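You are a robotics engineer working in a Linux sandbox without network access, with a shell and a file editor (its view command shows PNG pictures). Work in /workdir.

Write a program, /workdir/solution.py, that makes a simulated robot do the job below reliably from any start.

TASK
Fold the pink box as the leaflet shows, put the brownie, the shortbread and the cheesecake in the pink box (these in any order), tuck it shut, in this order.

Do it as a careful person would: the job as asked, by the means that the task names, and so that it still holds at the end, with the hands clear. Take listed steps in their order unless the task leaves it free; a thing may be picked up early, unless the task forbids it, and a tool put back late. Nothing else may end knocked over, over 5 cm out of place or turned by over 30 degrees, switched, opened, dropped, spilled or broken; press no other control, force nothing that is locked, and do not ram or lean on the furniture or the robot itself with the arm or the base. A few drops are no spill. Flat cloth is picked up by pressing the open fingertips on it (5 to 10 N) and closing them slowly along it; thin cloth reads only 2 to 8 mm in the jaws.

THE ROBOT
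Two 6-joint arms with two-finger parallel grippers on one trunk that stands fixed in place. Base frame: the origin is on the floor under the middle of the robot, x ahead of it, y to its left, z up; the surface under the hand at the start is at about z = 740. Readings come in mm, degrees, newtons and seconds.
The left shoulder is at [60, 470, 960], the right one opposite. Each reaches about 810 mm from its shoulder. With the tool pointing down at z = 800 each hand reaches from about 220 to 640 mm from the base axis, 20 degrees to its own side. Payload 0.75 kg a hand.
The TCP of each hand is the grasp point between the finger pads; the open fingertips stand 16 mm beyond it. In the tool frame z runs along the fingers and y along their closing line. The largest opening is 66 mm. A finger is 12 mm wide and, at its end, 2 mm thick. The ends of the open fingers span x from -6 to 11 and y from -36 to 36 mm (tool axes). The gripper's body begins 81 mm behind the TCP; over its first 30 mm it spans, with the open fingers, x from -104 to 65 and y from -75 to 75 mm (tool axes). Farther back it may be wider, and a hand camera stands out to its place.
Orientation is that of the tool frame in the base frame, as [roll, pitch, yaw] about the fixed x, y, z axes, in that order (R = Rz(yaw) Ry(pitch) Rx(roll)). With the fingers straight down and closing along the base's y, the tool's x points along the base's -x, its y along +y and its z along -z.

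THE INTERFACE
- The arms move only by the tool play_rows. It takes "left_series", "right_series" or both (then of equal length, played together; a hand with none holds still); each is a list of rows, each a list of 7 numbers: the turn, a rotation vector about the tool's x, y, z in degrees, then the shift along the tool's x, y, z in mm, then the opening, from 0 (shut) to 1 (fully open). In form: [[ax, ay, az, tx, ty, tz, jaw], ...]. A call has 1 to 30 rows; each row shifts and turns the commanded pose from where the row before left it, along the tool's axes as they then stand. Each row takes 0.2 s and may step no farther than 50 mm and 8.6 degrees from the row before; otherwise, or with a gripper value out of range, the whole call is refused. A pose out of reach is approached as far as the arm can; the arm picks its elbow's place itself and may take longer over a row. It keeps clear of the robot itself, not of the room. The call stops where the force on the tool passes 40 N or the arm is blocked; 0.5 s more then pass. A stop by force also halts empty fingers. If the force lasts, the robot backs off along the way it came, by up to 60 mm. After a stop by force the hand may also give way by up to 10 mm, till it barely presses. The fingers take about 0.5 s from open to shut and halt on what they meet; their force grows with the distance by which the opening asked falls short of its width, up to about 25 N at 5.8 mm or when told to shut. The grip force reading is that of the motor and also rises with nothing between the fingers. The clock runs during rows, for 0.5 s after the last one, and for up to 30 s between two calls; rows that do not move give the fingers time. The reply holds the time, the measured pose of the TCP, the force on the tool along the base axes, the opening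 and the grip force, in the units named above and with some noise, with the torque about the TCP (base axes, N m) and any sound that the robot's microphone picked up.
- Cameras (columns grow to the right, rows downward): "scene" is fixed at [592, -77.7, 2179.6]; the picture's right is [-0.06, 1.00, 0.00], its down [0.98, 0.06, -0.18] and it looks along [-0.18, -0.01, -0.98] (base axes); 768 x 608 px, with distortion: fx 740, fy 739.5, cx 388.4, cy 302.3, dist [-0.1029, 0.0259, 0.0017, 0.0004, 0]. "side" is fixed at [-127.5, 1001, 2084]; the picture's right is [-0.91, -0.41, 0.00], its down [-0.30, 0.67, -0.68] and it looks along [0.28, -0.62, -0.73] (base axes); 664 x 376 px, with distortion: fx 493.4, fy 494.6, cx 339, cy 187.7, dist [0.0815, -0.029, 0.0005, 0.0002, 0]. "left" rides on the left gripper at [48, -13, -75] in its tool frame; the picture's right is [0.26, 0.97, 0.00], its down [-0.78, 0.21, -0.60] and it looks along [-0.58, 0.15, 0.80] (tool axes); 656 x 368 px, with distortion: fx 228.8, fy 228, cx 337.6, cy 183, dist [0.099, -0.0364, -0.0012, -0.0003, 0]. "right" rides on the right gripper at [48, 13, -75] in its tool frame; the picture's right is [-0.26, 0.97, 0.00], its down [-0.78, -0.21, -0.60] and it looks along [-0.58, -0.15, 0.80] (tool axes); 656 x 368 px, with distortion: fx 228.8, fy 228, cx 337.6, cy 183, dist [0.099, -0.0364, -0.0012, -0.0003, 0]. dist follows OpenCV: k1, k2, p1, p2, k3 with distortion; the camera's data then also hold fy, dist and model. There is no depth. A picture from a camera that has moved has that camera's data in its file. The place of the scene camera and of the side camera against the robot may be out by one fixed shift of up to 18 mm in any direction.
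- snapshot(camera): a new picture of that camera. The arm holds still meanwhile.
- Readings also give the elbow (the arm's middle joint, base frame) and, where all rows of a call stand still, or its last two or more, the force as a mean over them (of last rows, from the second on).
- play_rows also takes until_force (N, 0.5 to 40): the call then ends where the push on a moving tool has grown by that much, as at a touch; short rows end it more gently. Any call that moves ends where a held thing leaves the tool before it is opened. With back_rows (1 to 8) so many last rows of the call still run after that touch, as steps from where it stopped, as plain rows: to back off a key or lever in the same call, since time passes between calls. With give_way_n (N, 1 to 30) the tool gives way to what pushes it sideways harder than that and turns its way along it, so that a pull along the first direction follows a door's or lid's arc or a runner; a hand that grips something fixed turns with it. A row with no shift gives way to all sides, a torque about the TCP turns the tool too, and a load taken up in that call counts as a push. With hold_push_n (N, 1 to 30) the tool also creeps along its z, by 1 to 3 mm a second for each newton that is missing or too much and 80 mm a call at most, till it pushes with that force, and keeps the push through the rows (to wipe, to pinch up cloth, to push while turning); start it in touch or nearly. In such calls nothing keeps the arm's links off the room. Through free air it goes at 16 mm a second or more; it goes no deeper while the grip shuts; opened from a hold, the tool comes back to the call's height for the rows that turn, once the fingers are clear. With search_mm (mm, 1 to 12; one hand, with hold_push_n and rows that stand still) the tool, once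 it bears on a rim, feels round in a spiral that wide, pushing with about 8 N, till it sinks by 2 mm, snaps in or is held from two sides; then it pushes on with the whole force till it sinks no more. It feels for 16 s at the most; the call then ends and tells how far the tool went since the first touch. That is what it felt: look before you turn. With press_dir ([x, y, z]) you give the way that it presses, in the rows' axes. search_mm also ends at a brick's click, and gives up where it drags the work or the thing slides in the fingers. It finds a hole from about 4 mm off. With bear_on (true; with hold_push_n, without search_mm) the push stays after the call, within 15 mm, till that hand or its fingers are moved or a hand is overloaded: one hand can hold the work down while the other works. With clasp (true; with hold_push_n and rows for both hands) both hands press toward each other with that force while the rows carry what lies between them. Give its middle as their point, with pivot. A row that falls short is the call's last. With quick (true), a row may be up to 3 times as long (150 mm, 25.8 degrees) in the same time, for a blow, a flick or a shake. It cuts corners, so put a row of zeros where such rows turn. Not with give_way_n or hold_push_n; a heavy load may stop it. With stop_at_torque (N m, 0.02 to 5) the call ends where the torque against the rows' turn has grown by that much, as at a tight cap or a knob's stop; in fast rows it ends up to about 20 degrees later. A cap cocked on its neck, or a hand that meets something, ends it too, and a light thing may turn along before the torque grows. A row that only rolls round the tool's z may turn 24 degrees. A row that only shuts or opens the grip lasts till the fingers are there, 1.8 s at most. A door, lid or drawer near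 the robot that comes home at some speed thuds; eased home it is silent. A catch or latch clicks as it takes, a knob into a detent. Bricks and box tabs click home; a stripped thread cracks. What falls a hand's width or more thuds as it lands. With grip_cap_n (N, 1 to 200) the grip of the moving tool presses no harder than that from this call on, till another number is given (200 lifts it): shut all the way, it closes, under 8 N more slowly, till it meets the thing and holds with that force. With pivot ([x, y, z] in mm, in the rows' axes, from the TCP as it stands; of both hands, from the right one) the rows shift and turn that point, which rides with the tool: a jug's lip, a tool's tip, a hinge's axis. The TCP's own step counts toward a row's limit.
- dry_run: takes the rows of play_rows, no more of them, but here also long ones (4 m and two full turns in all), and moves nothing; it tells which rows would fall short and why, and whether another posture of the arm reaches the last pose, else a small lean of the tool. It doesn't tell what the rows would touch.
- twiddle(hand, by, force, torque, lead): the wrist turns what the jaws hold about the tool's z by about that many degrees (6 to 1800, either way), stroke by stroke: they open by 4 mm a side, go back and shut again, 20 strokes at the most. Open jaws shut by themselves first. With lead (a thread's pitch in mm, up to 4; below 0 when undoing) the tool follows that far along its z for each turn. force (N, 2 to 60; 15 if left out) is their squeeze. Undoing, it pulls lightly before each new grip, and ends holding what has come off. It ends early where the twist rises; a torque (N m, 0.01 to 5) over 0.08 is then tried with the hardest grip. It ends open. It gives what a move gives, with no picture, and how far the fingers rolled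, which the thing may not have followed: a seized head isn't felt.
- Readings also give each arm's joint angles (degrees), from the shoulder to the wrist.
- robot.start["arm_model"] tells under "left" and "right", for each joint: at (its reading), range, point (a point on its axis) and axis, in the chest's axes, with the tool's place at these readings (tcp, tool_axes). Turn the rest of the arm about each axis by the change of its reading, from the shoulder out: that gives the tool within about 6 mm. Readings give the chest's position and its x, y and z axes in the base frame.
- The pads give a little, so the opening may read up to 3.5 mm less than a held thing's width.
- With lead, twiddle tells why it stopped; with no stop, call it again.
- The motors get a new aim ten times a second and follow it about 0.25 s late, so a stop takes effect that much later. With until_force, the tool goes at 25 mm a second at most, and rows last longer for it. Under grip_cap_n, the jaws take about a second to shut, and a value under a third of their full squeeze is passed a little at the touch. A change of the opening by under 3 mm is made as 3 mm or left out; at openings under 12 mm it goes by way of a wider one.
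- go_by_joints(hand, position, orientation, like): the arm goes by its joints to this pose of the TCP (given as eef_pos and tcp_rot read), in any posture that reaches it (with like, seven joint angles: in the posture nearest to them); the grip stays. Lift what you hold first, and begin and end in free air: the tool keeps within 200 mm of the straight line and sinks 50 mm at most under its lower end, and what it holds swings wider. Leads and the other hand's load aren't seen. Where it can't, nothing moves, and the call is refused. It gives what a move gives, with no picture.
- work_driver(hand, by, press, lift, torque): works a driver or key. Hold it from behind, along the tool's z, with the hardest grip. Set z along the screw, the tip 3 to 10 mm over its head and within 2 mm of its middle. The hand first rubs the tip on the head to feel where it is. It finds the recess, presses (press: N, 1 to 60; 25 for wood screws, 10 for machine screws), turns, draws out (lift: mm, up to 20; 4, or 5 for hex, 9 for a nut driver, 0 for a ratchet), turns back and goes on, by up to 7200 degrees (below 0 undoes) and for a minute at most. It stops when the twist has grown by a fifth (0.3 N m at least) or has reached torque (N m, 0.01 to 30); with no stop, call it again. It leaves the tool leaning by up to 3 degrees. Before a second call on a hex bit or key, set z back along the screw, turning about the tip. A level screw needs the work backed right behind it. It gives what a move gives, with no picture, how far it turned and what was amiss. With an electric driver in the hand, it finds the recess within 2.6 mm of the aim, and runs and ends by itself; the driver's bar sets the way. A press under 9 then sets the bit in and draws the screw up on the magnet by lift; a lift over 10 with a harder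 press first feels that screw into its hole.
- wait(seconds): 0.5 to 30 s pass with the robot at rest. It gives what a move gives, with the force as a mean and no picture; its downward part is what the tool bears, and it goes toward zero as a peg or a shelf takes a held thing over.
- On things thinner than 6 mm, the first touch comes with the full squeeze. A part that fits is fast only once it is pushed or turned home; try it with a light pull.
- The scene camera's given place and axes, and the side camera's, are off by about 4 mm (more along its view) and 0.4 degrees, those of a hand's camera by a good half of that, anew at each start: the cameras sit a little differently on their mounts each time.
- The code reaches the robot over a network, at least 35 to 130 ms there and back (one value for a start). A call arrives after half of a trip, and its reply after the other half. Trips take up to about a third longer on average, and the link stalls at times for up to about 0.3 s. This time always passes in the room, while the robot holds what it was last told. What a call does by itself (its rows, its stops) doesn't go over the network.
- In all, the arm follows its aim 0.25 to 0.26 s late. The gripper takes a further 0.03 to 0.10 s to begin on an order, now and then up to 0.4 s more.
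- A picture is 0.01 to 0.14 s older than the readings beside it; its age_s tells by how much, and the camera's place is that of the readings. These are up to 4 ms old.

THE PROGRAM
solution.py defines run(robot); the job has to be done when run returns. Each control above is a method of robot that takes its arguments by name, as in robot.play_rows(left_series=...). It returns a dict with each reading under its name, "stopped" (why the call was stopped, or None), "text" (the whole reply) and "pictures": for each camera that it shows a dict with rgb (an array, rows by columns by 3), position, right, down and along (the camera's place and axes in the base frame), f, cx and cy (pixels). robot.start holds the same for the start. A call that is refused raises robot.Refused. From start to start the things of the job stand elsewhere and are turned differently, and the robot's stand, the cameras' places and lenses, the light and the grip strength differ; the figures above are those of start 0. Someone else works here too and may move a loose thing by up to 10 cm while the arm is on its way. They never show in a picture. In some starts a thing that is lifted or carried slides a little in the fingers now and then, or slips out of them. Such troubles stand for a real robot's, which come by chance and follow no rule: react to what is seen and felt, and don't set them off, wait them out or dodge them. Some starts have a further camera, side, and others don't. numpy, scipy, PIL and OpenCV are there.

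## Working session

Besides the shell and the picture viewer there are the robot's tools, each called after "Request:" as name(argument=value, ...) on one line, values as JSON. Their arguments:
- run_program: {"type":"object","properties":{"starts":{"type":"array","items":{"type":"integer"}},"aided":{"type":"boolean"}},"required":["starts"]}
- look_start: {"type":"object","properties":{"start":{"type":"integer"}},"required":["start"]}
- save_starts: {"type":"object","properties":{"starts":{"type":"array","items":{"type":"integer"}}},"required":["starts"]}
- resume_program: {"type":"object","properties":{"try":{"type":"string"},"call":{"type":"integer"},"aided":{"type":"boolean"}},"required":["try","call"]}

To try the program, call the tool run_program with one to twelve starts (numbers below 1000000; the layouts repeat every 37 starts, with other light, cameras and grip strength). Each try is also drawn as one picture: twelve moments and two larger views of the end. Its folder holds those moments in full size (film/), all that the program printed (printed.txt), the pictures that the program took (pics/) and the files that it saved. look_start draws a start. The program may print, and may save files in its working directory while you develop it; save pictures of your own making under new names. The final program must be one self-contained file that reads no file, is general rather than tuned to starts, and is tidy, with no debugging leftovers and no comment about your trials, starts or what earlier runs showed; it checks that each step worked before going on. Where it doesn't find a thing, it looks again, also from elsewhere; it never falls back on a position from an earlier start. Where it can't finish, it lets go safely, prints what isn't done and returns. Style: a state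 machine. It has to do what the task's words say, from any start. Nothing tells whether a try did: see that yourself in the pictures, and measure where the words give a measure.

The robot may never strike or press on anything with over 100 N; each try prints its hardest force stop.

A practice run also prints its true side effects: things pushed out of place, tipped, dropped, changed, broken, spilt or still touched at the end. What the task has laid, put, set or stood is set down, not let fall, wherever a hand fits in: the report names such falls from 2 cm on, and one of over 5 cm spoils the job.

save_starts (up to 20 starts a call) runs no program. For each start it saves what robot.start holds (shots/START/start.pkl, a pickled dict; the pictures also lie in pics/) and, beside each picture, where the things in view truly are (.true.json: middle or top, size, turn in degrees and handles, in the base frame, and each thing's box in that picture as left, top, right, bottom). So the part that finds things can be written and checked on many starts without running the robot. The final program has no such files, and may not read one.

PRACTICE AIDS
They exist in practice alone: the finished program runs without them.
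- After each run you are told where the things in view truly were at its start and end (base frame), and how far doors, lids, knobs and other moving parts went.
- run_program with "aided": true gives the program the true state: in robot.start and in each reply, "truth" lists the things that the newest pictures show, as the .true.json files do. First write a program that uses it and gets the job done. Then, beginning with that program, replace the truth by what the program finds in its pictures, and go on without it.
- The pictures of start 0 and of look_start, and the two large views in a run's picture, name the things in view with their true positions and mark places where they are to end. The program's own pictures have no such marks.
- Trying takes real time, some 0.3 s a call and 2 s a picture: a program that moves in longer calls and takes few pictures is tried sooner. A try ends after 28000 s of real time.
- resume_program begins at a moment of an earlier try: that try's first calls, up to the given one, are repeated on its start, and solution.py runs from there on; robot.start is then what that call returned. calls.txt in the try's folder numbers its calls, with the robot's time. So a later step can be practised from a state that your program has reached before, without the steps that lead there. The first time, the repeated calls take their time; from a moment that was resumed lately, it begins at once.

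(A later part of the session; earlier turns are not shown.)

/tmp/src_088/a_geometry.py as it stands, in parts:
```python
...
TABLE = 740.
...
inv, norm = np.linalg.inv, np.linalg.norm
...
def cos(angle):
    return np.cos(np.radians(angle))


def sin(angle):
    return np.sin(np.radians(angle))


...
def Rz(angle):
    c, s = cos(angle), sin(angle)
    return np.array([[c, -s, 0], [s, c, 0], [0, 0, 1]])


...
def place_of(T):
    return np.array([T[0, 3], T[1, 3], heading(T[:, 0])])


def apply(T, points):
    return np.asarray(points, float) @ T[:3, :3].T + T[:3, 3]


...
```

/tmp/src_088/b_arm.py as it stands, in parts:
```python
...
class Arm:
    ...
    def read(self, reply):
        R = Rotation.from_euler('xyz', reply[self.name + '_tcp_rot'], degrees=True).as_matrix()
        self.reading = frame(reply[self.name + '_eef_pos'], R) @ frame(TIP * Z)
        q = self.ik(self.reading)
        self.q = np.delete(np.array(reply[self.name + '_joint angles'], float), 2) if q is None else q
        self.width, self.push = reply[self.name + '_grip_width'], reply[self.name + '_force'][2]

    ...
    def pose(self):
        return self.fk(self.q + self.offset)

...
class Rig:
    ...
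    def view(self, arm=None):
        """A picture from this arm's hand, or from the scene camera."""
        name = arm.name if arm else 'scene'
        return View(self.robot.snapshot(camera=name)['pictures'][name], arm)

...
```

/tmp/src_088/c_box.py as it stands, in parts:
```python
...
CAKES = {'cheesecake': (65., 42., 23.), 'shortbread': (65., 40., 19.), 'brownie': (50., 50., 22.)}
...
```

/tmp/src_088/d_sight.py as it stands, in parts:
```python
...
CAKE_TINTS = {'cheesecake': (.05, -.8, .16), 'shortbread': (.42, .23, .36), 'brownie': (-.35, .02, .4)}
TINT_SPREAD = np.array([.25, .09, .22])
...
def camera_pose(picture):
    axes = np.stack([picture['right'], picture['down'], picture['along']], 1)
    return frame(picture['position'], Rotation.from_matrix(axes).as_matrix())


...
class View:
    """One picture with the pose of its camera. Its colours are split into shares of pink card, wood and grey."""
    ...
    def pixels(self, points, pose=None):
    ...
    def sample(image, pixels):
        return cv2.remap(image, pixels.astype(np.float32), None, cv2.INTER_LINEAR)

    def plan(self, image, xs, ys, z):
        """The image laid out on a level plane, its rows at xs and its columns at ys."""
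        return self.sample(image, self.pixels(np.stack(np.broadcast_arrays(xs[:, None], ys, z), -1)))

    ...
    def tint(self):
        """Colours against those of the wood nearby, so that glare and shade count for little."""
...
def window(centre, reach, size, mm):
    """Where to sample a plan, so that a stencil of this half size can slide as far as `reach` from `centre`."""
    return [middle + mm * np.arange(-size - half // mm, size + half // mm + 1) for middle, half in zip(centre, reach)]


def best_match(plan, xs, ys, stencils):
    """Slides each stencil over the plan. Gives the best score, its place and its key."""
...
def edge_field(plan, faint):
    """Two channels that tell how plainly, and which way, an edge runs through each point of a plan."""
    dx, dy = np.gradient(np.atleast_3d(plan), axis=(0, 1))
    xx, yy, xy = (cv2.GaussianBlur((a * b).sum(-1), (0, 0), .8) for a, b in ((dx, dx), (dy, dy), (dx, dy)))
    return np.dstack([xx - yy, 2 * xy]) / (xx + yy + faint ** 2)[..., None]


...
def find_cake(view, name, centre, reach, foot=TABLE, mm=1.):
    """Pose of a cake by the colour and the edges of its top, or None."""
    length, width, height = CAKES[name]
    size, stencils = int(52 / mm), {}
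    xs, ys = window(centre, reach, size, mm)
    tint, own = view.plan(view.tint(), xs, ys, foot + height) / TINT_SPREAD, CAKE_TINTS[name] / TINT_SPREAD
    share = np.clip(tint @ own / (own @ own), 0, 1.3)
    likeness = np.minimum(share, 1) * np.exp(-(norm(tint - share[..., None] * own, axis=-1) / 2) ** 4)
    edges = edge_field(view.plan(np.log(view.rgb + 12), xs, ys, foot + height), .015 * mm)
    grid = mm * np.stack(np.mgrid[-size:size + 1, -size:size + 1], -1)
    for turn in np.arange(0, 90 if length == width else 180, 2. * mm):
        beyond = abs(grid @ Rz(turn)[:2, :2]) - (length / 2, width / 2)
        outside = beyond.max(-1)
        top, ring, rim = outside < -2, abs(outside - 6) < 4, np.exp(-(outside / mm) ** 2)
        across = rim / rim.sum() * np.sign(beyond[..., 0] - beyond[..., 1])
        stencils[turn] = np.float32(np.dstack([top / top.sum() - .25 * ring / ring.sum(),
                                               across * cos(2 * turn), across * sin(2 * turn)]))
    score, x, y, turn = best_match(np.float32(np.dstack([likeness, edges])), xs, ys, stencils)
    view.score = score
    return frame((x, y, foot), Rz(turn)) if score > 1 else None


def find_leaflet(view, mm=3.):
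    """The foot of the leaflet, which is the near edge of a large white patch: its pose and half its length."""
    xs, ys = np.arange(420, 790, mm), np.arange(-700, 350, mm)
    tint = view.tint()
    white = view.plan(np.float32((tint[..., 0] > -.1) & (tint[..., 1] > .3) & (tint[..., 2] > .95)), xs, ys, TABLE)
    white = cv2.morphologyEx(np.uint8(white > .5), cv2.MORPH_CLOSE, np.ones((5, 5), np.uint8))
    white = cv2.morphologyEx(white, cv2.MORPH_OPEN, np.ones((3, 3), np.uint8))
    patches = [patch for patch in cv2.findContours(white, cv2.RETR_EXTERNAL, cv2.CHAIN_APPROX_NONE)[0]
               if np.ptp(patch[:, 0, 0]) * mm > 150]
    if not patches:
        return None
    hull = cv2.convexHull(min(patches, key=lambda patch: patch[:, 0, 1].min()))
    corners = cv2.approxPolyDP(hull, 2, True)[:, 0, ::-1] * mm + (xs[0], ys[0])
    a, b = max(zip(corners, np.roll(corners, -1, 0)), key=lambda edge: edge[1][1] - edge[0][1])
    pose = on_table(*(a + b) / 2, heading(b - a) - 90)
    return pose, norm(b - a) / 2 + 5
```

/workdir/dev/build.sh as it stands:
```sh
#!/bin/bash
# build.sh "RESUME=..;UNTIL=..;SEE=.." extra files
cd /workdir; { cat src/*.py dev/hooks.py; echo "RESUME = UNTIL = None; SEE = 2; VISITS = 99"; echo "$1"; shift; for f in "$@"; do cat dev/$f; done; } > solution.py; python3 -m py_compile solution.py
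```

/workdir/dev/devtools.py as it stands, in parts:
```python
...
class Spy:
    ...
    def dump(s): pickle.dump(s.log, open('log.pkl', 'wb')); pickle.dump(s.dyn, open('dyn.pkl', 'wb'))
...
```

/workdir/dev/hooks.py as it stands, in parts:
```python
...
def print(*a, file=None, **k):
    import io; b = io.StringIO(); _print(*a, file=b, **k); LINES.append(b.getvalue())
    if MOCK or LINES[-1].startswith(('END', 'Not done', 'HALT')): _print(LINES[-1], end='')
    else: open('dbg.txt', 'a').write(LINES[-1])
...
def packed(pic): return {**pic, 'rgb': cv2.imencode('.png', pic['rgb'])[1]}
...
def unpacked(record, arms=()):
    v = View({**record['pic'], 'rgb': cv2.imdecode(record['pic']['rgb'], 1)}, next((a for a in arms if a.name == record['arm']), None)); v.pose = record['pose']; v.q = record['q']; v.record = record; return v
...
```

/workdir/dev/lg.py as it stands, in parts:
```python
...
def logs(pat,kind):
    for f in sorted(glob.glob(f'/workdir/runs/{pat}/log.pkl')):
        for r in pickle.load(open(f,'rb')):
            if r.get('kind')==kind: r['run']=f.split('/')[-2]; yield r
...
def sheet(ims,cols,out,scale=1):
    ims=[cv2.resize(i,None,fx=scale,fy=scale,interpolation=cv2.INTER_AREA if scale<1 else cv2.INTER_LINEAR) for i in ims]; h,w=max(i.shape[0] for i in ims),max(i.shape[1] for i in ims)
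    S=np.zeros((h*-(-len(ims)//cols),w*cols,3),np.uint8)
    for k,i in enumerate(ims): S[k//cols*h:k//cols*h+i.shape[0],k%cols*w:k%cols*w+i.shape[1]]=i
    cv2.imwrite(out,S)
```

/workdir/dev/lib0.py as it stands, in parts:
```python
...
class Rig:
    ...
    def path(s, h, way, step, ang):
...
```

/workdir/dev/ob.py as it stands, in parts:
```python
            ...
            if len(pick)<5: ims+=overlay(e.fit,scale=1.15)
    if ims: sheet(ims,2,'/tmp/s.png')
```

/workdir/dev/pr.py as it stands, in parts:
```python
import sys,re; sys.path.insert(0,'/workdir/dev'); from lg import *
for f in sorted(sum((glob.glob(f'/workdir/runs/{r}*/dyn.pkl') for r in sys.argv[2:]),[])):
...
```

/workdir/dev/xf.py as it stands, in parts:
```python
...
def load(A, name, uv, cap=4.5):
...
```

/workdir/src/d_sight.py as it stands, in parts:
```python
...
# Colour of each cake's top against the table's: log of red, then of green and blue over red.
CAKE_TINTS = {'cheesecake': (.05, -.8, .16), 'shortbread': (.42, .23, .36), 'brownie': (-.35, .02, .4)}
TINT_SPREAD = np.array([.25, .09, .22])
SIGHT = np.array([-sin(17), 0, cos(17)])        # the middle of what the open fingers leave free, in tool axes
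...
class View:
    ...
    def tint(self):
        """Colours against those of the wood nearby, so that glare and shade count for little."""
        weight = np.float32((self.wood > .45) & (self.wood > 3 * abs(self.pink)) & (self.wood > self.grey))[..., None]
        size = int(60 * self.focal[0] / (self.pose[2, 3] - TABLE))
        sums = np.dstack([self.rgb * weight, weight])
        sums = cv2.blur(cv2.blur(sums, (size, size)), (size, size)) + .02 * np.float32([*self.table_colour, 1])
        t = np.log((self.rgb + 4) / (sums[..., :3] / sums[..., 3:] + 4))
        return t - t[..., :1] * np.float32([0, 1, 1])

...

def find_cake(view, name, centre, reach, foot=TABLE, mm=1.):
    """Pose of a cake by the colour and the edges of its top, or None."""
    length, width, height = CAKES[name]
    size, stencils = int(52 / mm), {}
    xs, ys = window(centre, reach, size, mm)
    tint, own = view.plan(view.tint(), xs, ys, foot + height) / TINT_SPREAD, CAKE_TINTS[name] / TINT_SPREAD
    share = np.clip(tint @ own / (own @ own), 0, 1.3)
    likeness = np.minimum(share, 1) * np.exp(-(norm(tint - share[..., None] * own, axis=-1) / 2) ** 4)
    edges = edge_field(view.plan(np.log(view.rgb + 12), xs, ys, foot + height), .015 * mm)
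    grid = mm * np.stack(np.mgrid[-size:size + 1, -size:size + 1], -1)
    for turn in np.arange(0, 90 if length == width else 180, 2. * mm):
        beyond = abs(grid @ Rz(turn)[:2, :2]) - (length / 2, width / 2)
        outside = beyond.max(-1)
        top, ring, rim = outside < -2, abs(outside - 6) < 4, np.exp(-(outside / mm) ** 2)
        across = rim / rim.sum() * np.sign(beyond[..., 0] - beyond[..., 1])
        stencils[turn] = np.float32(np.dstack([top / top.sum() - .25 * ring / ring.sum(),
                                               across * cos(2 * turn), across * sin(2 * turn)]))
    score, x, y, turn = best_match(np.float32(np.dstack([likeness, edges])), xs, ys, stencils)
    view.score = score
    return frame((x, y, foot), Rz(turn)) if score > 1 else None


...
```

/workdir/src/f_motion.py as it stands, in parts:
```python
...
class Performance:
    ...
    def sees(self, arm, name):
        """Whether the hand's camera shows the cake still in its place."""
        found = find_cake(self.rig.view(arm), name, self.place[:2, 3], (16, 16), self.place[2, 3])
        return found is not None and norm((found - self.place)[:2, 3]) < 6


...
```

```bash
cd /workdir; cat > /tmp/e.py <<'E'
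import sys; sys.path.insert(0,'/workdir/dev'); from ed import *
sub(D,"def find_cake(view, name, centre, reach, foot=TABLE, mm=1.):","def find_cake(view, name, centre, reach, foot=TABLE, mm=1., least=1.):")
sub(D,"if score > 1 else None","if score > least else None")
sub(F,"(16, 16), self.place[2, 3])","(16, 16), self.place[2, 3], least=.6)")
E
python3 /tmp/e.py; dev/build.sh "SEE=2"; cat > /tmp/t.py <<'E'
import sys; sys.path.insert(0,'/workdir/dev'); from lg import *
fc=G['_find_cake']; P={}
for r in list(logs('08[68]*','cake')):
    n=r['name']; t=r['truth'].get(n)
    if not t or t['tilt']>5: continue
    v=unpacked(r['views'][0]); true=np.array(t['centre'][:2])+r['delta'][:2]; h=v.pose[2,3]-TABLE; kind='scene' if h>600 else 'high' if h>215 else 'low'
    foot=t['foot_top_z'][0]; c=fc(v,n,true,(8,8),foot,3. if kind=='scene' else 2.,least=-9); s=v.score
    if norm(true-r['centre'])<100 or kind=='scene': P.setdefault((n,kind),[]).append((round(s,2),r['run'][9:],r['views'][0]['n']))
for k in sorted(P): print(k,len(P[k]),sorted(P[k])[:5])
E
python3 /tmp/t.py
```

```text
('brownie', 'high') 98 [(1.05, '53', 44), (1.07, '53', 49), (1.08, '53', 5), (1.13, '31', 44), (1.13, '43', 44)]
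('brownie', 'low') 62 [(0.17, '31', 46), (1.26, '53', 51), (1.32, '24', 67), (1.33, '46', 1212), (1.33, '46', 1263)]
('brownie', 'scene') 61 [(0.91, '53', 42), (0.93, '53', 3), (0.94, '53', 47), (1.01, '46', 39), (1.02, '46', 42)]
('cheesecake', 'high') 82 [(1.42, '46', 1013), (1.49, '65', 945), (1.5, '52', 119), (1.5, '52', 912), (1.53, '17', 1002)]
('cheesecake', 'low') 41 [(1.42, '26', 46), (1.47, '66', 916), (1.52, '38', 1022), (1.53, '54', 1005), (1.53, '65', 947)]
('cheesecake', 'scene') 60 [(0.93, '50', 3), (0.94, '50', 39), (1.06, '77', 42), (1.15, '50', 42), (1.31, '26', 42)]
('shortbread', 'high') 85 [(0.96, '50', 1031), (0.96, '50', 1079), (0.97, '50', 1037), (0.97, '50', 1049), (0.97, '50', 1073)]
('shortbread', 'low') 34 [(1.12, '31', 905), (1.3, '50', 82), (1.33, '50', 66), (1.39, '54', 1038), (1.46, '46', 1023)]
('shortbread', 'scene') 69 [(0.97, '50', 1033), (0.97, '50', 1045), (0.97, '50', 1057), (0.97, '50', 1069), (0.98, '50', 1051)]
```

```bash
cd /workdir; cat > /tmp/t.py <<'E'
import sys; sys.path.insert(0,'/workdir/dev'); from lg import *
src=open('/workdir/src/d_sight.py').read(); i=src.index('def find_cake'); j=src.index('def find_leaflet')
exec(src[i:j].replace("    score, x, y, turn = best_match(np.float32(np.dstack([likeness, edges])), xs, ys, stencils)","    keep=np.hypot(xs[:,None]-MASK[0],ys-MASK[1])>42\n    score, x, y, turn = best_match(np.float32(np.dstack([likeness, edges])*keep[...,None]), xs, ys, stencils)"),G); fc=G['find_cake']; P={}; seen=set()
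for r in list(logs('088*','cake')):
    n=r['name']; t=r['truth'].get(n)
    if not t or t['tilt']>5: continue
    v=unpacked(r['views'][0]); true=np.array(t['centre'][:2])+r['delta'][:2]; h=v.pose[2,3]-TABLE; kind='scene' if h>600 else 'high' if h>215 else 'low'
    key=(r['run'],n,kind,tuple(np.round(true/20)))
    if key in seen: continue
    seen.add(key); G['MASK']=true
    c=fc(v,n,r['centre'],(260,380) if kind=='scene' else (120,120),TABLE,3. if kind=='scene' else 2.,least=-9); s=v.score
    P.setdefault((n,kind),[]).append((round(s,2),r['run'][9:],r['views'][0]['n'],c[:2,3].round().tolist()))
for k in sorted(P): print(k,len(P[k]),sorted(P[k])[-4:])
rs={(r['run'][9:],r['views'][0]['n']):r for r in logs('088_start5[03]','cake')}
sheet([img(rs[k]['views'][0]) for k in (('53',44),('50',1031))]+[cv2.resize(img(rs[k]['views'][0]),(465,368)) for k in (('53',42),('50',1033))],2,'/tmp/s.png')
E
python3 /tmp/t.py
```

```text
('brownie', 'high') 29 [(0.8, '66', 1005, [373.0, 84.0]), (0.83, '77', 1046, [408.0, 99.0]), (0.85, '38', 1115, [362.0, 79.0]), (0.9, '65', 1071, [371.0, 82.0])]
('brownie', 'low') 19 [(0.64, '50', 1101, [467.0, 385.0]), (0.67, '43', 46, [355.0, 38.0]), (0.69, '54', 46, [431.0, 210.0]), (0.75, '46', 1057, [409.0, 113.0])]
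('brownie', 'scene') 17 [(0.56, '65', 42, [212.0, -206.0]), (0.6, '53', 3, [665.0, -188.0]), (0.62, '50', 3, [275.0, 181.0]), (0.62, '50', 42, [275.0, 175.0])]
('cheesecake', 'high') 37 [(0.64, '54', 80, [507.0, 60.0]), (0.85, '65', 945, [533.0, 213.0]), (0.87, '41', 44, [473.0, -8.0]), (0.88, '52', 119, [476.0, 210.0])]
('cheesecake', 'low') 27 [(0.78, '65', 947, [530.0, 212.0]), (0.83, '52', 914, [476.0, 210.0]), (0.85, '41', 46, [474.0, -7.0]), (0.85, '41', 956, [516.0, 208.0])]
('cheesecake', 'scene') 17 [(0.84, '65', 42, [572.0, 100.0]), (0.84, '66', 3, [314.0, 91.0]), (0.84, '66', 42, [314.0, 91.0]), (0.84, '77', 3, [512.0, 97.0])]
('shortbread', 'high') 32 [(0.81, '50', 1031, [418.0, 54.0]), (0.81, '53', 979, [409.0, 56.0]), (0.81, '54', 1062, [414.0, 53.0]), (0.81, '77', 1012, [411.0, 52.0])]
('shortbread', 'low') 22 [(0.72, '54', 1038, [386.0, 107.0]), (0.77, '53', 956, [316.0, 111.0]), (0.78, '66', 949, [405.0, 107.0]), (0.79, '52', 950, [433.0, 104.0])]
('shortbread', 'scene') 19 [(1.0, '65', 3, [257.0, -236.0]), (1.0, '65', 42, [257.0, -236.0]), (1.01, '50', 42, [365.0, 88.0]), (1.01, '54', 3, [266.0, -149.0])]
```

View /tmp/s.png

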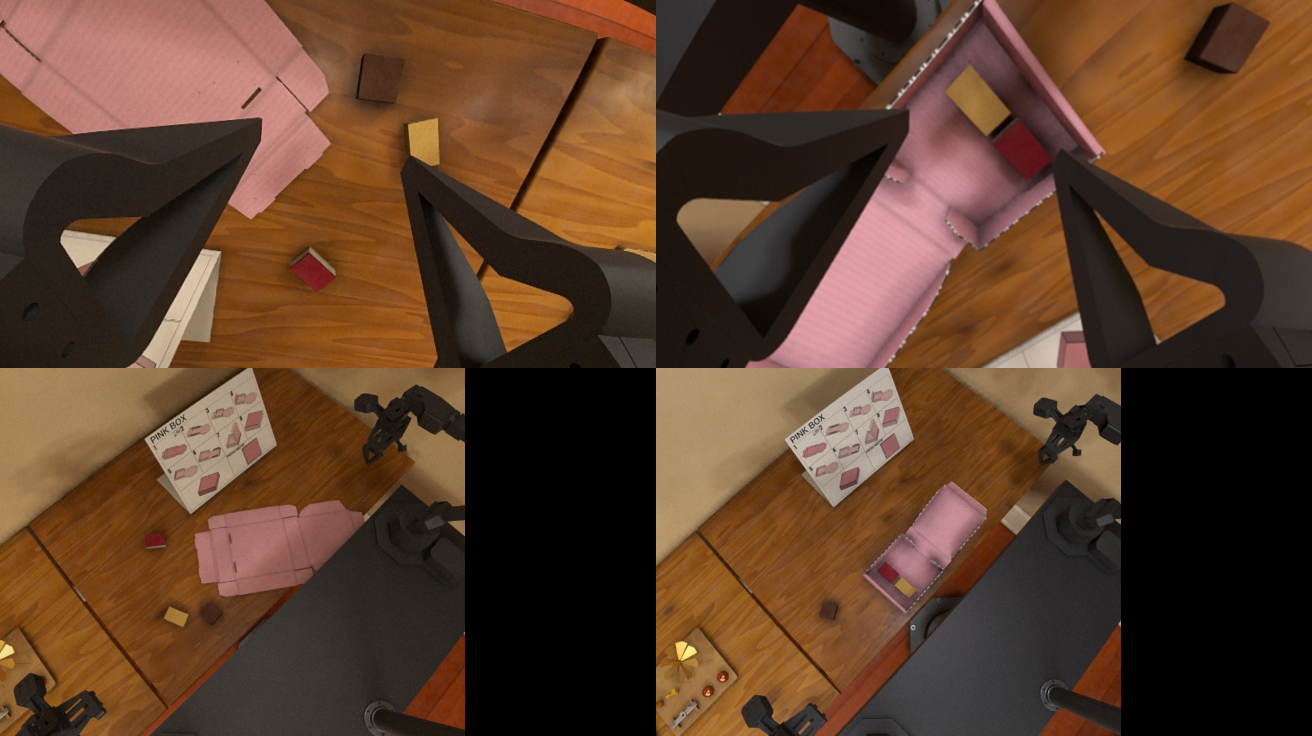

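Request:
save_starts(starts=[100,101,102,103,104,105,106,107,108,109,110,111,112,113,114,115,116,117,118,119])

```text
shots/100: start.pkl, pics/000_scene.true.json, pics/000_right.true.json, pics/000_left.true.json, pics/000_side.true.json
shots/101: start.pkl, pics/000_scene.true.json, pics/000_right.true.json, pics/000_left.true.json, pics/000_side.true.json
shots/102: start.pkl, pics/000_scene.true.json, pics/000_right.true.json, pics/000_left.true.json, pics/000_side.true.json
shots/103: start.pkl, pics/000_scene.true.json, pics/000_right.true.json, pics/000_left.true.json, pics/000_side.true.json
shots/104: start.pkl, pics/000_scene.true.json, pics/000_right.true.json, pics/000_left.true.json, pics/000_side.true.json
shots/105: start.pkl, pics/000_scene.true.json, pics/000_right.true.json, pics/000_left.true.json, pics/000_side.true.json
shots/106: start.pkl, pics/000_scene.true.json, pics/000_right.true.json, pics/000_left.true.json, pics/000_side.true.json
shots/107: start.pkl, pics/000_scene.true.json, pics/000_right.true.json, pics/000_left.true.json, pics/000_side.true.json
shots/108: start.pkl, pics/000_scene.true.json, pics/000_right.true.json, pics/000_left.true.json, pics/000_side.true.json
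shots/109: start.pkl, pics/000_scene.true.json, pics/000_right.true.json, pics/000_left.true.json, pics/000_side.true.json
shots/110: start.pkl, pics/000_scene.true.json, pics/000_right.true.json, pics/000_left.true.json, pics/000_side.true.json
shots/111: start.pkl, pics/000_scene.true.json, pics/000_right.true.json, pics/000_left.true.json, pics/000_side.true.json
shots/112: start.pkl, pics/000_scene.true.json, pics/000_right.true.json, pics/000_left.true.json, pics/000_side.true.json
shots/113: start.pkl, pics/000_scene.true.json, pics/000_right.true.json, pics/000_left.true.json, pics/000_side.true.json
shots/114: start.pkl, pics/000_scene.true.json, pics/000_right.true.json, pics/000_left.true.json, pics/000_side.true.json
shots/115: start.pkl, pics/000_scene.true.json, pics/000_right.true.json, pics/000_left.true.json, pics/000_side.true.json
shots/116: start.pkl, pics/000_scene.true.json, pics/000_right.true.json, pics/000_left.true.json, pics/000_side.true.json
shots/117: start.pkl, pics/000_scene.true.json, pics/000_right.true.json, pics/000_left.true.json, pics/000_side.true.json
shots/118: start.pkl, pics/000_scene.true.json, pics/000_right.true.json, pics/000_left.true.json, pics/000_side.true.json
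shots/119: start.pkl, pics/000_scene.true.json, pics/000_right.true.json, pics/000_left.true.json, pics/000_side.true.json
```

Request:
save_starts(starts=[120,121,122,123,124,125,126,127,128,129,130,131,132,133,134,135,136,137,138,139])

```text
shots/120: start.pkl, pics/000_scene.true.json, pics/000_right.true.json, pics/000_left.true.json, pics/000_side.true.json
shots/121: start.pkl, pics/000_scene.true.json, pics/000_right.true.json, pics/000_left.true.json, pics/000_side.true.json
shots/122: start.pkl, pics/000_scene.true.json, pics/000_right.true.json, pics/000_left.true.json, pics/000_side.true.json
shots/123: start.pkl, pics/000_scene.true.json, pics/000_right.true.json, pics/000_left.true.json, pics/000_side.true.json
shots/124: start.pkl, pics/000_scene.true.json, pics/000_right.true.json, pics/000_left.true.json, pics/000_side.true.json
shots/125: start.pkl, pics/000_scene.true.json, pics/000_right.true.json, pics/000_left.true.json, pics/000_side.true.json
shots/126: start.pkl, pics/000_scene.true.json, pics/000_right.true.json, pics/000_left.true.json, pics/000_side.true.json
shots/127: start.pkl, pics/000_scene.true.json, pics/000_right.true.json, pics/000_left.true.json, pics/000_side.true.json
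shots/128: start.pkl, pics/000_scene.true.json, pics/000_right.true.json, pics/000_left.true.json, pics/000_side.true.json
shots/129: start.pkl, pics/000_scene.true.json, pics/000_right.true.json, pics/000_left.true.json, pics/000_side.true.json
shots/130: start.pkl, pics/000_scene.true.json, pics/000_right.true.json, pics/000_left.true.json, pics/000_side.true.json
shots/131: start.pkl, pics/000_scene.true.json, pics/000_right.true.json, pics/000_left.true.json, pics/000_side.true.json
shots/132: start.pkl, pics/000_scene.true.json, pics/000_right.true.json, pics/000_left.true.json, pics/000_side.true.json
shots/133: start.pkl, pics/000_scene.true.json, pics/000_right.true.json, pics/000_left.true.json, pics/000_side.true.json
shots/134: start.pkl, pics/000_scene.true.json, pics/000_right.true.json, pics/000_left.true.json, pics/000_side.true.json
shots/135: start.pkl, pics/000_scene.true.json, pics/000_right.true.json, pics/000_left.true.json, pics/000_side.true.json
shots/136: start.pkl, pics/000_scene.true.json, pics/000_right.true.json, pics/000_left.true.json, pics/000_side.true.json
shots/137: start.pkl, pics/000_scene.true.json, pics/000_right.true.json, pics/000_left.true.json, pics/000_side.true.json
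shots/138: start.pkl, pics/000_scene.true.json, pics/000_right.true.json, pics/000_left.true.json, pics/000_side.true.json
shots/139: start.pkl, pics/000_scene.true.json, pics/000_right.true.json, pics/000_left.true.json, pics/000_side.true.json
```

```bash
cd /workdir; cat > dev/cs.py <<'E'
import sys,json,os; sys.path.insert(0,'/workdir/dev'); from lg import *
def cases():
    """(kind, label, picture record, {cake: (x,y,yaw,foot)})"""
    out=[]; seen=set()
    for kind in ('cake','sees'):
      for r in logs('08[678]*',kind):
        rec=r['views'][0]; h=rec['pose'][2,3]-TABLE; k='hover' if kind=='sees' else 'scene' if h>600 else 'high' if h>215 else 'low'; n=r['name']; t=r['truth'].get(n)
        if not t or t['tilt']>5: continue
        true=np.array(t['centre'][:2])+r['delta'][:2]; key=(r['run'],n,k,tuple(np.round(true/20)))
        if key in seen or (k!='scene' and norm(true-r['centre'])>(8 if k=='hover' else 25)): continue
        seen.add(key); out.append((k+'B'*(t['foot_top_z'][0]>741.5),'%s/%d'%(r['run'][9:],rec['n']),rec,n,(*true,t['yaw'],t['foot_top_z'][0]),r['centre']))
    for S in range(100,140):
        st=pickle.load(open(f'/workdir/shots/{S}/start.pkl','rb')); pic=st['pictures']['scene']; th={t['name']:t for t in json.load(open(f'/workdir/shots/{S}/pics/000_scene.true.json'))['things']}
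        for n in CAKES:
            if n in th: out.append(('shot',str(S),dict(pic=packed(pic),pose=camera_pose(pic),arm=None,q=None),n,(*th[n]['centre'][:2],th[n]['yaw'],740),np.array([470.,100])))
    return out
if __name__=='__main__': C=cases(); pickle.dump(C,open('/tmp/cases.pkl','wb')); print(len(C))
E
python3 dev/cs.py; cat > /tmp/t.py <<'E'
import sys; sys.path.insert(0,'/workdir/dev'); from lg import *
C=pickle.load(open('/tmp/cases.pkl','rb')); fc=G['_find_cake']; R={}
for k,lab,rec,n,(x,y,yaw,foot),c in C:
    v=unpacked(rec); p=fc(v,n,np.array([x,y]),(21,21) if k in('shot','scene') else (6,6),foot,3. if k in('shot','scene') else 2.,least=-9); s=v.score
    L,W,H=CAKES[n]; g=np.stack(np.meshgrid(np.arange(-L/2+5,L/2-4,3),np.arange(-W/2+5,W/2-4,3)),-1); pts=apply(p,np.dstack([g,np.full(g.shape[:2],H)]))
    m=np.median(v.sample(v.rgb,v.pixels(pts)).reshape(-1,3),0); t=np.log((m+4)/(v.table_colour+4)); t-=t[0]*np.array([0,1,1]); loc=np.median(v.sample(v.tint(),v.pixels(pts)).reshape(-1,3),0)
    R.setdefault((n,k),[]).append(np.r_[s,t,loc])
np.set_printoptions(precision=2)
for key in sorted(R): a=np.array(R[key]); print(key,len(a),'\n   min',np.percentile(a,3 if key[1]=='shot' else 0,axis=0),' med',np.median(a,0),' max',np.percentile(a,97 if key[1]=='shot' else 100,axis=0))
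E
python3 /tmp/t.py
```

```text
574
('brownie', 'high') 38 
   min [ 1.07 -0.75  0.01  0.38 -0.46 -0.05  0.13]  med [ 1.34 -0.5   0.03  0.52 -0.35 -0.01  0.25]  max [ 1.68 -0.43  0.07  0.59 -0.25  0.03  0.55]
('brownie', 'highB') 16 
   min [ 1.41 -0.72  0.01  0.52 -0.71 -0.01  0.46]  med [ 1.67 -0.6   0.04  0.57 -0.59  0.03  0.52]  max [ 1.76 -0.52  0.07  0.64 -0.52  0.07  0.61]
('brownie', 'hover') 32 
   min [ 0.77 -1.02 -0.09  0.1  -0.75 -0.11 -0.02]  med [ 1.49 -0.62  0.    0.37 -0.44 -0.    0.32]  max [ 1.7  -0.47  0.06  0.62 -0.36  0.04  0.6 ]
('brownie', 'low') 35 
   min [ 1.26 -0.63 -0.02  0.36 -0.43 -0.03  0.21]  med [ 1.43 -0.47  0.03  0.53 -0.32  0.01  0.35]  max [ 1.72 -0.38  0.06  0.59 -0.23  0.04  0.59]
('brownie', 'scene') 27 
   min [ 0.97 -0.66  0.02  0.44 -0.45 -0.05  0.07]  med [ 1.54 -0.47  0.06  0.58 -0.35  0.02  0.41]  max [ 1.7  -0.37  0.12  0.64 -0.25  0.04  0.54]
('brownie', 'shot') 40 
   min [ 0.65 -0.65  0.02  0.49 -0.5  -0.06  0.06]  med [ 1.46 -0.48  0.05  0.57 -0.37  0.02  0.4 ]  max [ 1.65 -0.4   0.21  0.91 -0.25  0.31  1.  ]
('cheesecake', 'high') 42 
   min [ 1.49 -0.29 -0.89  0.09 -0.09 -0.9  -0.13]  med [ 1.68 -0.07 -0.79  0.19  0.07 -0.8   0.06]  max [ 1.76  0.01 -0.72  0.3   0.13 -0.77  0.32]
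('cheesecake', 'highB') 15 
   min [ 1.42 -0.36 -0.91  0.21 -0.28 -0.9   0.21]  med [ 1.65 -0.1  -0.78  0.24 -0.04 -0.78  0.26]  max [ 1.7  -0.01 -0.71  0.32  0.05 -0.71  0.31]
('cheesecake', 'hover') 39 
   min [ 1.04 -0.35 -0.93 -0.13 -0.26 -0.93 -0.21]  med [ 1.52 -0.18 -0.83  0.07 -0.05 -0.84 -0.  ]  max [ 1.72 -0.03 -0.72  0.22  0.13 -0.77  0.21]
('cheesecake', 'low') 39 
   min [ 1.42 -0.31 -0.9   0.07 -0.13 -0.9  -0.07]  med [ 1.63 -0.07 -0.8   0.17  0.07 -0.81  0.07]  max [ 1.77  0.03 -0.73  0.27  0.16 -0.76  0.25]
('cheesecake', 'scene') 25 
   min [ 1.15 -0.08 -0.85  0.15 -0.01 -0.87 -0.27]  med [ 1.64 -0.   -0.75  0.23  0.05 -0.78  0.19]  max [ 1.67  0.06 -0.68  0.28  0.12 -0.74  0.29]
('cheesecake', 'shot') 40 
   min [ 0.45 -0.51 -0.82  0.17 -0.45 -0.82 -0.08]  med [ 1.6  -0.01 -0.75  0.22  0.08 -0.78  0.16]  max [1.68 0.06 0.31 1.05 0.17 0.34 1.01]
('shortbread', 'high') 34 
   min [ 1.28  0.12  0.19  0.32  0.2   0.11 -0.02]  med [1.71 0.29 0.25 0.42 0.41 0.22 0.26]  max [1.86 0.37 0.47 0.59 0.52 0.43 0.51]
('shortbread', 'highB') 17 
   min [ 0.96  0.09  0.21  0.37  0.11  0.03 -0.05]  med [ 1.21  0.2   0.25  0.42  0.28  0.1  -0.02]  max [1.46 0.28 0.29 0.49 0.39 0.19 0.12]
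('shortbread', 'hover') 32 
   min [ 1.03 -0.11  0.15  0.12  0.07  0.07 -0.03]  med [1.59 0.22 0.22 0.27 0.35 0.21 0.27]  max [1.85 0.32 0.43 0.5  0.55 0.39 0.46]
('shortbread', 'low') 33 
   min [1.12 0.1  0.18 0.29 0.16 0.09 0.05]  med [1.66 0.3  0.24 0.41 0.42 0.22 0.25]  max [1.83 0.4  0.49 0.63 0.55 0.47 0.51]
('shortbread', 'scene') 29 
   min [1.6  0.28 0.25 0.41 0.36 0.2  0.17]  med [1.81 0.38 0.27 0.46 0.43 0.24 0.4 ]  max [1.85 0.43 0.32 0.52 0.52 0.26 0.5 ]
('shortbread', 'sceneB') 1 
   min [ 1.02  0.29  0.26  0.46  0.22  0.08 -0.08]  med [ 1.02  0.29  0.26  0.46  0.22  0.08 -0.08]  max [ 1.02  0.29  0.26  0.46  0.22  0.08 -0.08]
('shortbread', 'shot') 40 
   min [ 0.73 -0.44  0.18  0.33 -0.42  0.15  0.01]  med [1.7  0.36 0.27 0.44 0.43 0.22 0.35]  max [1.83 0.41 0.38 1.13 0.51 0.27 0.66]
```

```bash
cd /workdir; cat > dev/cs2.py <<'E'
import sys; sys.path.insert(0,'/workdir/dev'); from lg import *
C=pickle.load(open('/tmp/cases.pkl','rb'))
def tint(self,prior):
    weight = np.float32((self.wood > .45) & (self.wood > 3 * abs(self.pink)) & (self.wood > self.grey))[..., None]
    size = int(60 * self.focal[0] / (self.pose[2, 3] - TABLE))
    sums = np.dstack([self.rgb * weight, weight])
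    sums = cv2.blur(cv2.blur(sums, (size, size)), (size, size)) + prior * np.float32([*self.table_colour, 1])
    t = np.log((self.rgb + 4) / (sums[..., :3] / sums[..., 3:] + 4))
    return t - t[..., :1] * np.float32([0, 1, 1])
GL={'cheesecake':(-.07,-.8,.2),'shortbread':(.27,.25,.42),'brownie':(-.52,.03,.53)}
MID={n:(np.add(GL[n],CAKE_TINTS[n])/2) for n in GL}
VAR={'now':(.02,CAKE_TINTS,TINT_SPREAD),'glob':(100,GL,np.array([.3,.09,.2])),'mid':(1,MID,np.array([.3,.09,.22]))}
def run1(case):
    k,lab,rec,name,(x,y,yaw,foot),centre=case; view=unpacked(rec); big=k[:4] in('shot','scen'); mm=3. if big else 2.; reach=(260,380) if big else (120,120)
    length, width, height = CAKES[name]; size=int(52/mm); xs, ys = window(centre, reach, size, mm); Ls={}
    for key,(prior,own,sp) in VAR.items():
        t, own = view.plan(np.float32(tint(view,prior)), xs, ys, foot + height) / sp, own[name] / sp
        share = np.clip(t @ own / (own @ own), 0, 1.3); Ls[key] = np.float32(np.minimum(share, 1) * np.exp(-(norm(t - share[..., None] * own, axis=-1) / 2) ** 4))
    edges = np.float32(edge_field(view.plan(np.log(view.rgb + 12), xs, ys, foot + height), .015 * mm)); grid = mm * np.stack(np.mgrid[-size:size + 1, -size:size + 1], -1)
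    d=np.hypot(xs[size:-size,None]-x,ys[size:-size]-y); near,far=d<(20 if big else 7),d>42; res={}
    for turn in np.arange(0, 90 if length == width else 180, 2. * mm):
        beyond = abs(grid @ Rz(turn)[:2, :2]) - (length / 2, width / 2); outside = beyond.max(-1)
        top, ring, rim = outside < -2, abs(outside - 6) < 4, np.exp(-(outside / mm) ** 2); across = rim / rim.sum() * np.sign(beyond[..., 0] - beyond[..., 1])
        E=cv2.matchTemplate(edges,np.float32(np.dstack([across*cos(2*turn),across*sin(2*turn)])),cv2.TM_CCORR)
        for key in Ls:
            L=cv2.matchTemplate(Ls[key],np.float32(top/top.sum()-.25*ring/ring.sum()),cv2.TM_CCORR)
            for rule,S in (('sum',L+E),('geo',2*np.sqrt(np.maximum(L,0)*np.maximum(E,0))),('geoE',2*np.maximum(L,0)**.33*np.maximum(E,0)**.67)):
                a,b=res.get((key,rule),(-9,-9)); res[key,rule]=(max(a,S[near].max(initial=-9)),max(b,S[far].max()))
    return k,lab,name,res
if __name__=='__main__':
    i=int(sys.argv[1]); cv2.setNumThreads(1); pickle.dump([run1(c) for c in C[i::2]],open(f'/tmp/cs{i}.pkl','wb'))
E
time (python3 dev/cs2.py 0 & python3 dev/cs2.py 1; wait); cat > dev/cs3.py <<'E'
import pickle,numpy as np
R=pickle.load(open('/tmp/cs0.pkl','rb'))+pickle.load(open('/tmp/cs1.pkl','rb'))
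for key in R[0][3]:
    s='%-5s%-5s'%key
    for kinds in (('high','low','highB'),('hover',),('scene','sceneB'),('shot',)):
        s+=' |'+kinds[0]
        for n in ('brownie','cheesecake','shortbread'):
            a=np.array([r[3][key] for r in R if r[0] in kinds and r[2]==n]); q=8 if kinds[0]=='shot' else 0
            s+=' %.2f/%.2f'%(np.percentile(a[:,0],q),np.percentile(a[:,1],100))
    print(s)
E
python3 dev/cs3.py
```

```text
now  sum   |high 1.07/0.90 1.42/0.88 0.96/0.93 |hover 0.77/0.80 1.05/0.72 1.01/0.93 |scene 0.97/0.63 1.14/0.84 0.97/1.05 |shot 0.85/0.79 0.74/0.85 0.79/1.04
now  geo   |high 1.04/0.83 1.42/0.63 0.67/0.83 |hover 0.44/0.77 1.02/0.60 0.90/0.91 |scene 0.97/0.62 1.07/0.57 0.82/1.02 |shot 0.85/0.73 0.74/0.66 0.78/1.02
now  geoE  |high 1.13/0.84 1.43/0.63 0.91/0.98 |hover 0.61/0.84 1.11/0.74 1.05/0.97 |scene 0.94/0.64 1.21/0.58 1.00/1.10 |shot 0.84/0.69 0.75/0.74 0.80/1.09
glob sum   |high 1.35/1.01 1.53/0.88 1.33/1.08 |hover 0.76/0.88 1.11/0.72 1.03/1.23 |scene 1.22/0.92 1.52/0.85 1.73/1.05 |shot 0.93/1.00 0.72/0.85 0.82/1.18
glob geo   |high 1.35/0.96 1.52/0.64 1.27/1.08 |hover 0.51/0.87 1.10/0.61 1.03/1.22 |scene 1.17/0.89 1.52/0.58 1.71/1.04 |shot 0.90/0.96 0.72/0.64 0.81/1.11
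glob geoE  |high 1.31/0.87 1.47/0.64 1.41/1.10 |hover 0.71/0.92 1.15/0.75 1.07/1.16 |scene 1.07/0.81 1.49/0.66 1.63/1.02 |shot 0.87/0.94 0.74/0.72 0.81/1.01
mid  sum   |high 1.40/0.95 1.50/0.88 1.20/0.88 |hover 0.79/0.88 1.22/0.74 1.04/1.15 |scene 1.20/0.96 1.55/0.85 1.69/0.99 |shot 0.94/0.97 0.73/0.85 0.81/0.92
mid  geo   |high 1.39/0.89 1.50/0.64 1.08/0.86 |hover 0.47/0.87 1.22/0.64 1.03/1.12 |scene 1.16/0.92 1.55/0.59 1.68/0.98 |shot 0.91/0.93 0.72/0.65 0.81/0.91
mid  geoE  |high 1.31/0.91 1.47/0.64 1.26/0.92 |hover 0.68/0.91 1.23/0.77 1.07/1.04 |scene 1.06/0.83 1.50/0.67 1.61/0.95 |shot 0.88/0.96 0.74/0.73 0.81/0.92
real	1m16.141s
user	2m20.975s
sys	0m5.801s
```

```bash
cd /workdir; cat > /tmp/l.py <<'E'
import sys,json; sys.path.insert(0,'/workdir/dev'); from lg import *
out={}
for S in [*range(37),*range(100,140)]:
    st=pickle.load(open(f'/workdir/shots/{S}/start.pkl','rb')); lf=find_leaflet(View(st['pictures']['scene'])); out[S]=lf and np.r_[place_of(lf[0]),lf[1]]
pickle.dump(out,open(sys.argv[1],'wb'))
E
python3 /tmp/l.py /tmp/l0.pkl; cat > /tmp/e.py <<'E'
import sys; sys.path.insert(0,'/workdir/dev'); from ed import *
sub(D,"{'cheesecake': (.05, -.8, .16), 'shortbread': (.42, .23, .36), 'brownie': (-.35, .02, .4)}","{'cheesecake': (0, -.8, .18), 'shortbread': (.34, .24, .39), 'brownie': (-.43, .025, .46)}")
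sub(D,"np.array([.25, .09, .22])","np.array([.3, .09, .22])")
sub(D,"+ .02 * np.float32([*self.table_colour, 1])","+ np.float32([*self.table_colour, 1])")
sub(D,'"""Colours against those of the wood nearby, so that glare and shade count for little."""','"""Colours against the wood\'s, half of it that nearby, so that glare and shade count for less."""')
sub(D,"least=1.):","least=1.05):")
E
python3 /tmp/e.py; dev/build.sh "SEE=2"; python3 /tmp/l.py /tmp/l1.pkl; python3 - <<'E'
import pickle,numpy as np
a,b=[pickle.load(open(f'/tmp/l{i}.pkl','rb')) for i in (0,1)]
for S in a:
    if a[S] is None or b[S] is None or abs(a[S]-b[S]).max()>8 or abs(b[S]-b[S%37]).max()>20: print(S,a[S] is not None and a[S].round(),b[S] is not None and b[S].round(),b[S%37].round())
E
```

```text
0 [ 656. -252.  -19.  168.] [ 630. -254.   -9.  213.] [ 630. -254.   -9.  213.]
10 [ 588. -342.   -4.  193.] [ 584. -332.   -4.  175.] [ 584. -332.   -4.  175.]
11 [ 666. -306.    6.  175.] [ 663. -272.    6.  209.] [ 663. -272.    6.  209.]
12 [ 702. -196.    0.  122.] [ 652. -200.   -0.  214.] [ 652. -200.   -0.  214.]
15 [ 728. -216.   -3.  136.] [ 722. -288.   -4.  208.] [ 722. -288.   -4.  208.]
20 [ 714. -104.    8.  143.] [ 716. -120.    7.  158.] [ 716. -120.    7.  158.]
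24 [ 722. -175.   11.  149.] [ 735. -244.   12.  210.] [ 735. -244.   12.  210.]
30 [584. -30.  -1. 142.] [582. -38.  -1. 154.] [582. -38.  -1. 154.]
31 [705. -58.   8. 148.] [ 717. -126.    9.  216.] [ 717. -126.    9.  216.]
35 [748. -25.  -6. 162.] [740. -97.  -6. 192.] [740. -97.  -6. 192.]
36 [ 676. -108.   17.  120.] [ 680. -121.   17.  143.] [ 680. -121.   17.  143.]
100 [ 651. -124.   -3.  170.] [ 651. -168.   -2.  214.] [ 660. -152.   -2.  214.]
103 [ 708. -260.  -12.  215.] [ 708. -260.  -12.  215.] [ 729. -260.  -13.  210.]
109 [771.  -4.  -7. 147.] [758. -84.  -6. 209.] [740. -97.  -6. 192.]
110 [ 708. -166.    8.  162.] [ 687. -178.   17.  215.] [ 680. -121.   17.  143.]
112 [ 638. -192.    6.  208.] [ 634. -188.    6.  215.] [ 639. -220.    6.  195.]
121 [ 573. -474.   -3.   58.] [ 573. -475.   -3.   56.] [ 584. -332.   -4.  175.]
125 [ 686. -396.   -1.  148.] [ 686. -326.   -0.  217.] [ 686. -330.   -1.  214.]
126 [ 717. -310.   -4.  219.] [ 717. -310.   -4.  219.] [ 722. -288.   -4.  208.]
129 [610.  12.  -4. 199.] [610.  22.  -4. 190.] [615. -12.  -3. 214.]
131 [708. -98.   7. 124.] [ 711. -128.    7.  155.] [ 716. -120.    7.  158.]
```

```bash
cd /workdir; for s in 52 50 77 65 46 38; do echo "== $s"; grep -B3 -A1 '^Trouble' runs/088_start$s/dbg.txt | grep -v -e 'Done' -e '^--' | head -14 | cut -c1-170; done; grep -h ERR runs/088_start{52,53,50,77,46,65,66,54,41,38}/dbg.txt | cut -c1-150 | head -30
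```

```text
== 52
    width 44.2 44.2
    cake brownie [536.0, 315.0, 751.0] 0 err [ 3.5 -0.4 -1. ]
    cake cheesecake [659.0, 113.0, 751.0] 0 err [ 1.5 -1.4  0. ]
Trouble (set the cakes aside): the cheesecake cannot be taken
    cake cheesecake [659.0, 113.0, 751.0] 0 err [-0.5  0.6  0. ]
== 50
    sees 1012 shortbread True 1.42 true [-7.5 -0.  -0.5]
    width 32.3 32.3
    look 1029 base [376.  20.  92.]  ERR [ 1.3 -1.8 -1.3]  q0.92/354
Trouble (put in the shortbread): the shortbread is not in sight
    look 1065 base [376.  20.  92.]  ERR [ 1.5 -1.9 -1.3]  q0.93/352
== 77
    cake shortbread [510.0, 84.0, 749.0] 0 err [-1.1  1.2  0. ]
  > 46 99s move_cake left shortbread 56.0 [500. 210.  72.] margin 10
    sees 52 shortbread False 0.39 true [ 67.1 -15.2  -0.5]
Trouble (set the cakes aside): the shortbread is no longer there
    cake shortbread [576.0, 70.0, 749.0] 0 err [-0.1  1.2  0. ]
== 65
  > 530 1248s prise far wing -245 1 0 margin 40
    look 554 far wing [340. -15.  89.] fw=19 
  > 554 1310s scoop 32 138 far wing -245 1 0 margin 21
Trouble (raise the far wing): the far wing slipped out of the pinch
    look 573 far wing [332. -13.  86.] fw=19 
    cake shortbread [536.0, 206.0, 749.0] 0 err [-4.3  1.3  1. ]
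  > 976 2365s move_cake left shortbread 56.0 [332.  53. 180.] margin 15
    sees 982 shortbread False 0.34 true [ 63.3 -19.3  -0.5]
Trouble (put in the shortbread): the shortbread is no longer there
    look 990 base [372.  21.  89.]  
== 46
    cake brownie [314.0, 182.0, 751.0] 0 err [ 3.5 -0.1  0. ]
  > 46 100s move_cake left brownie 66.0 [460. 230.  86.] margin 48
    sees 51 brownie False 0.93 true [-3.5  0.1  0. ]
Trouble (set the cakes aside): the brownie is no longer there
    cake brownie [314.0, 182.0, 751.0] 0 err [ 3.5 -0.1  0. ]
  > 57 121s move_cake left brownie 66.0 [460. 230.  86.] margin 48
    sees 63 brownie False 0.92 true [-3.5  0.1  0. ]
Trouble (set the cakes aside): the brownie is no longer there
    cake brownie [314.0, 182.0, 751.0] 0 err [ 3.5 -0.1  0. ]
  > 69 142s move_cake left brownie 66.0 [460. 230.  86.] margin 48
    sees 72 brownie False 0.96 true [-3.5  0.1  0. ]
Trouble (set the cakes aside): the brownie is no longer there
    cake brownie [314.0, 182.0, 751.0] 0 err [ 3.5 -0.1  0. ]
    look 460 inner [ 360. -301.   91.] RIM=5 IW=15 
== 38
    cake brownie [360.0, 90.0, 751.0] 0 err [-1.  -1.8  1. ]
  > 46 99s move_cake left brownie 66.0 [520. 210.  90.] margin 54
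    sees 50 brownie False 0.46 true [25.  69.8  0. ]
Trouble (set the cakes aside): the brownie is no longer there
    cake brownie [384.0, 158.0, 751.0] 0 err [-1.  -2.8  1. ]
  > 466 1129s lock_front margin 17
    look 536 front [ 424. -100.   89.] FW=52 RIM=43 ffe=82 ERR [-1.   1.1  0.6] ffe=-4 q0.76/288
  > 536 1341s lock_front margin 17
Trouble (lock the front wall): the inner wall did not roll over
    look 569 front [ 419. -101.   90.] FW=52 ERR [-1.3  0.9  0.7] ffe=-4 q0.79/285
  > 635 1607s prise far wing -245 1 0 margin 38
    look 659 far wing [347. -17.  89.] fw=18 
  > 659 1669s scoop 43 138 far wing -245 1 0 margin 42
Trouble (raise the far wing): the far wing slipped out of the pinch
    look 864 lid [402. -18.  91.] BW=14 LID=-1 ERR [ 0.8 -2.4 -0.8] BW=-6 q0.95/319
    look 872 lid [404. -15.  91.] BW=14 LID=-1 ERR [ 0.2 -0.1 -0.1] BW=-6 q0.94/317
    look 107 base [464. -52.  80.]  ERR [ 0.1 -0.2 -1.2]  q0.85/259
    look 174 base [410. -89.  89.]  ERR [ 1.4  0.7 -1.2]  q0.83/263
    look 324 far back ear [ 477. -192.   91.] fbe=-1 ERR [-0.2  3.1 -1.2]  q0.97/289
    look 337 far back ear [ 386. -231.   91.] fbe=-1 ERR [ 2.2  4.2 -1.2]  q0.96/325
    look 352 far back ear [ 396. -221.   86.] fbe=79 ERR [ 1.6  4.1 -1.2]  q0.96/339
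    look 357 near back ear [ 396. -221.   86.] nbe=-1 ERR [ 1.3  4.8 -1.2]  q0.93/392
    look 373 near back ear [ 390. -212.   89.] nbe=81 ERR [ 1.9  4.6 -1.1]  q0.95/419
    look 379 near front ear [ 390. -212.   89.] nfe=-1 ERR [ 3.1  4.  -1.1]  q0.94/274
    look 396 near front ear [ 385. -214.   87.] nfe=82 ERR [ 1.8  4.5 -1.1]  q0.94/298
    look 402 far front ear [ 385. -214.   87.] ffe=-1 ERR [ 1.3  3.6 -1.2]  q0.89/324
    look 418 far front ear [ 401. -222.   93.] ffe=79 ERR [ 1.4  2.6 -1.2]  q0.91/358
    look 424 inner [ 401. -222.   93.] IW=-0 ERR [ 2.2  3.4 -1.2]  q0.83/304
    look 440 inner [ 369. -288.   91.] IW=-0 ERR [ 2.9  5.  -1.1]  q0.79/306
    look 460 inner [ 369. -300.   92.] RIM=3 IW=8 ERR [ 3.3  5.  -1.2]  q0.80/316
    look 483 inner [ 370. -304.   92.] IW=34 ERR [ 3.   4.9 -1.1]  q0.81/320
    look 502 inner [ 367. -301.   92.] IW=68 ERR [ 3.   5.4 -1.2]  q0.87/395
    look 508 front [ 367. -301.   92.] FW=-0 ERR [ 3.2  5.1 -1.2]  q0.93/303
    look 646 far wing [339. -21.  90.] fw=41 ERR [ 1.8  0.  -1.3]  q0.87/330
    look 663 far wing [344. -24.  90.] fw=82 ERR [ 1.7  0.7 -1.2]  q0.87/359
    look 710 flap [341.  -6.  91.] FL=25 ERR [ 3.1  0.1 -1.2]  q0.92/308
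    look 815 near back ear [481. -12.  93.] nbe=80 ERR [-0.4 -0.7 -1.2]  q0.96/361
    look 864 far back ear [409. -18.  91.] fbe=78 ERR [ 1.  -1.  -1.3]  q0.96/383
    look 890 far back ear [404. -18.  92.] fbe=89 ERR [ 1.2 -1.1 -1.2]  q0.97/389
    look 920 lid [406. -20.  93.] BW=14 LID=-1 ERR [ 2.1 -0.5 -1.3] BW=-6 q0.96/325
    look 945 lid [407. -22.  93.] BW=33 LID=-1 FL=60 ERR [ 1.5  0.2 -1.2]  q0.97/316
    look 968 base [376.  20.  92.]  ERR [ 1.2 -1.6 -1.3]  q0.93/352
    look 995 base [376.  20.  92.]  ERR [ 1.2 -1.7 -1.3]  q0.93/353
    look 1003 base [376.  20.  92.]  ERR [ 1.3 -1.8 -1.3]  q0.92/351
```

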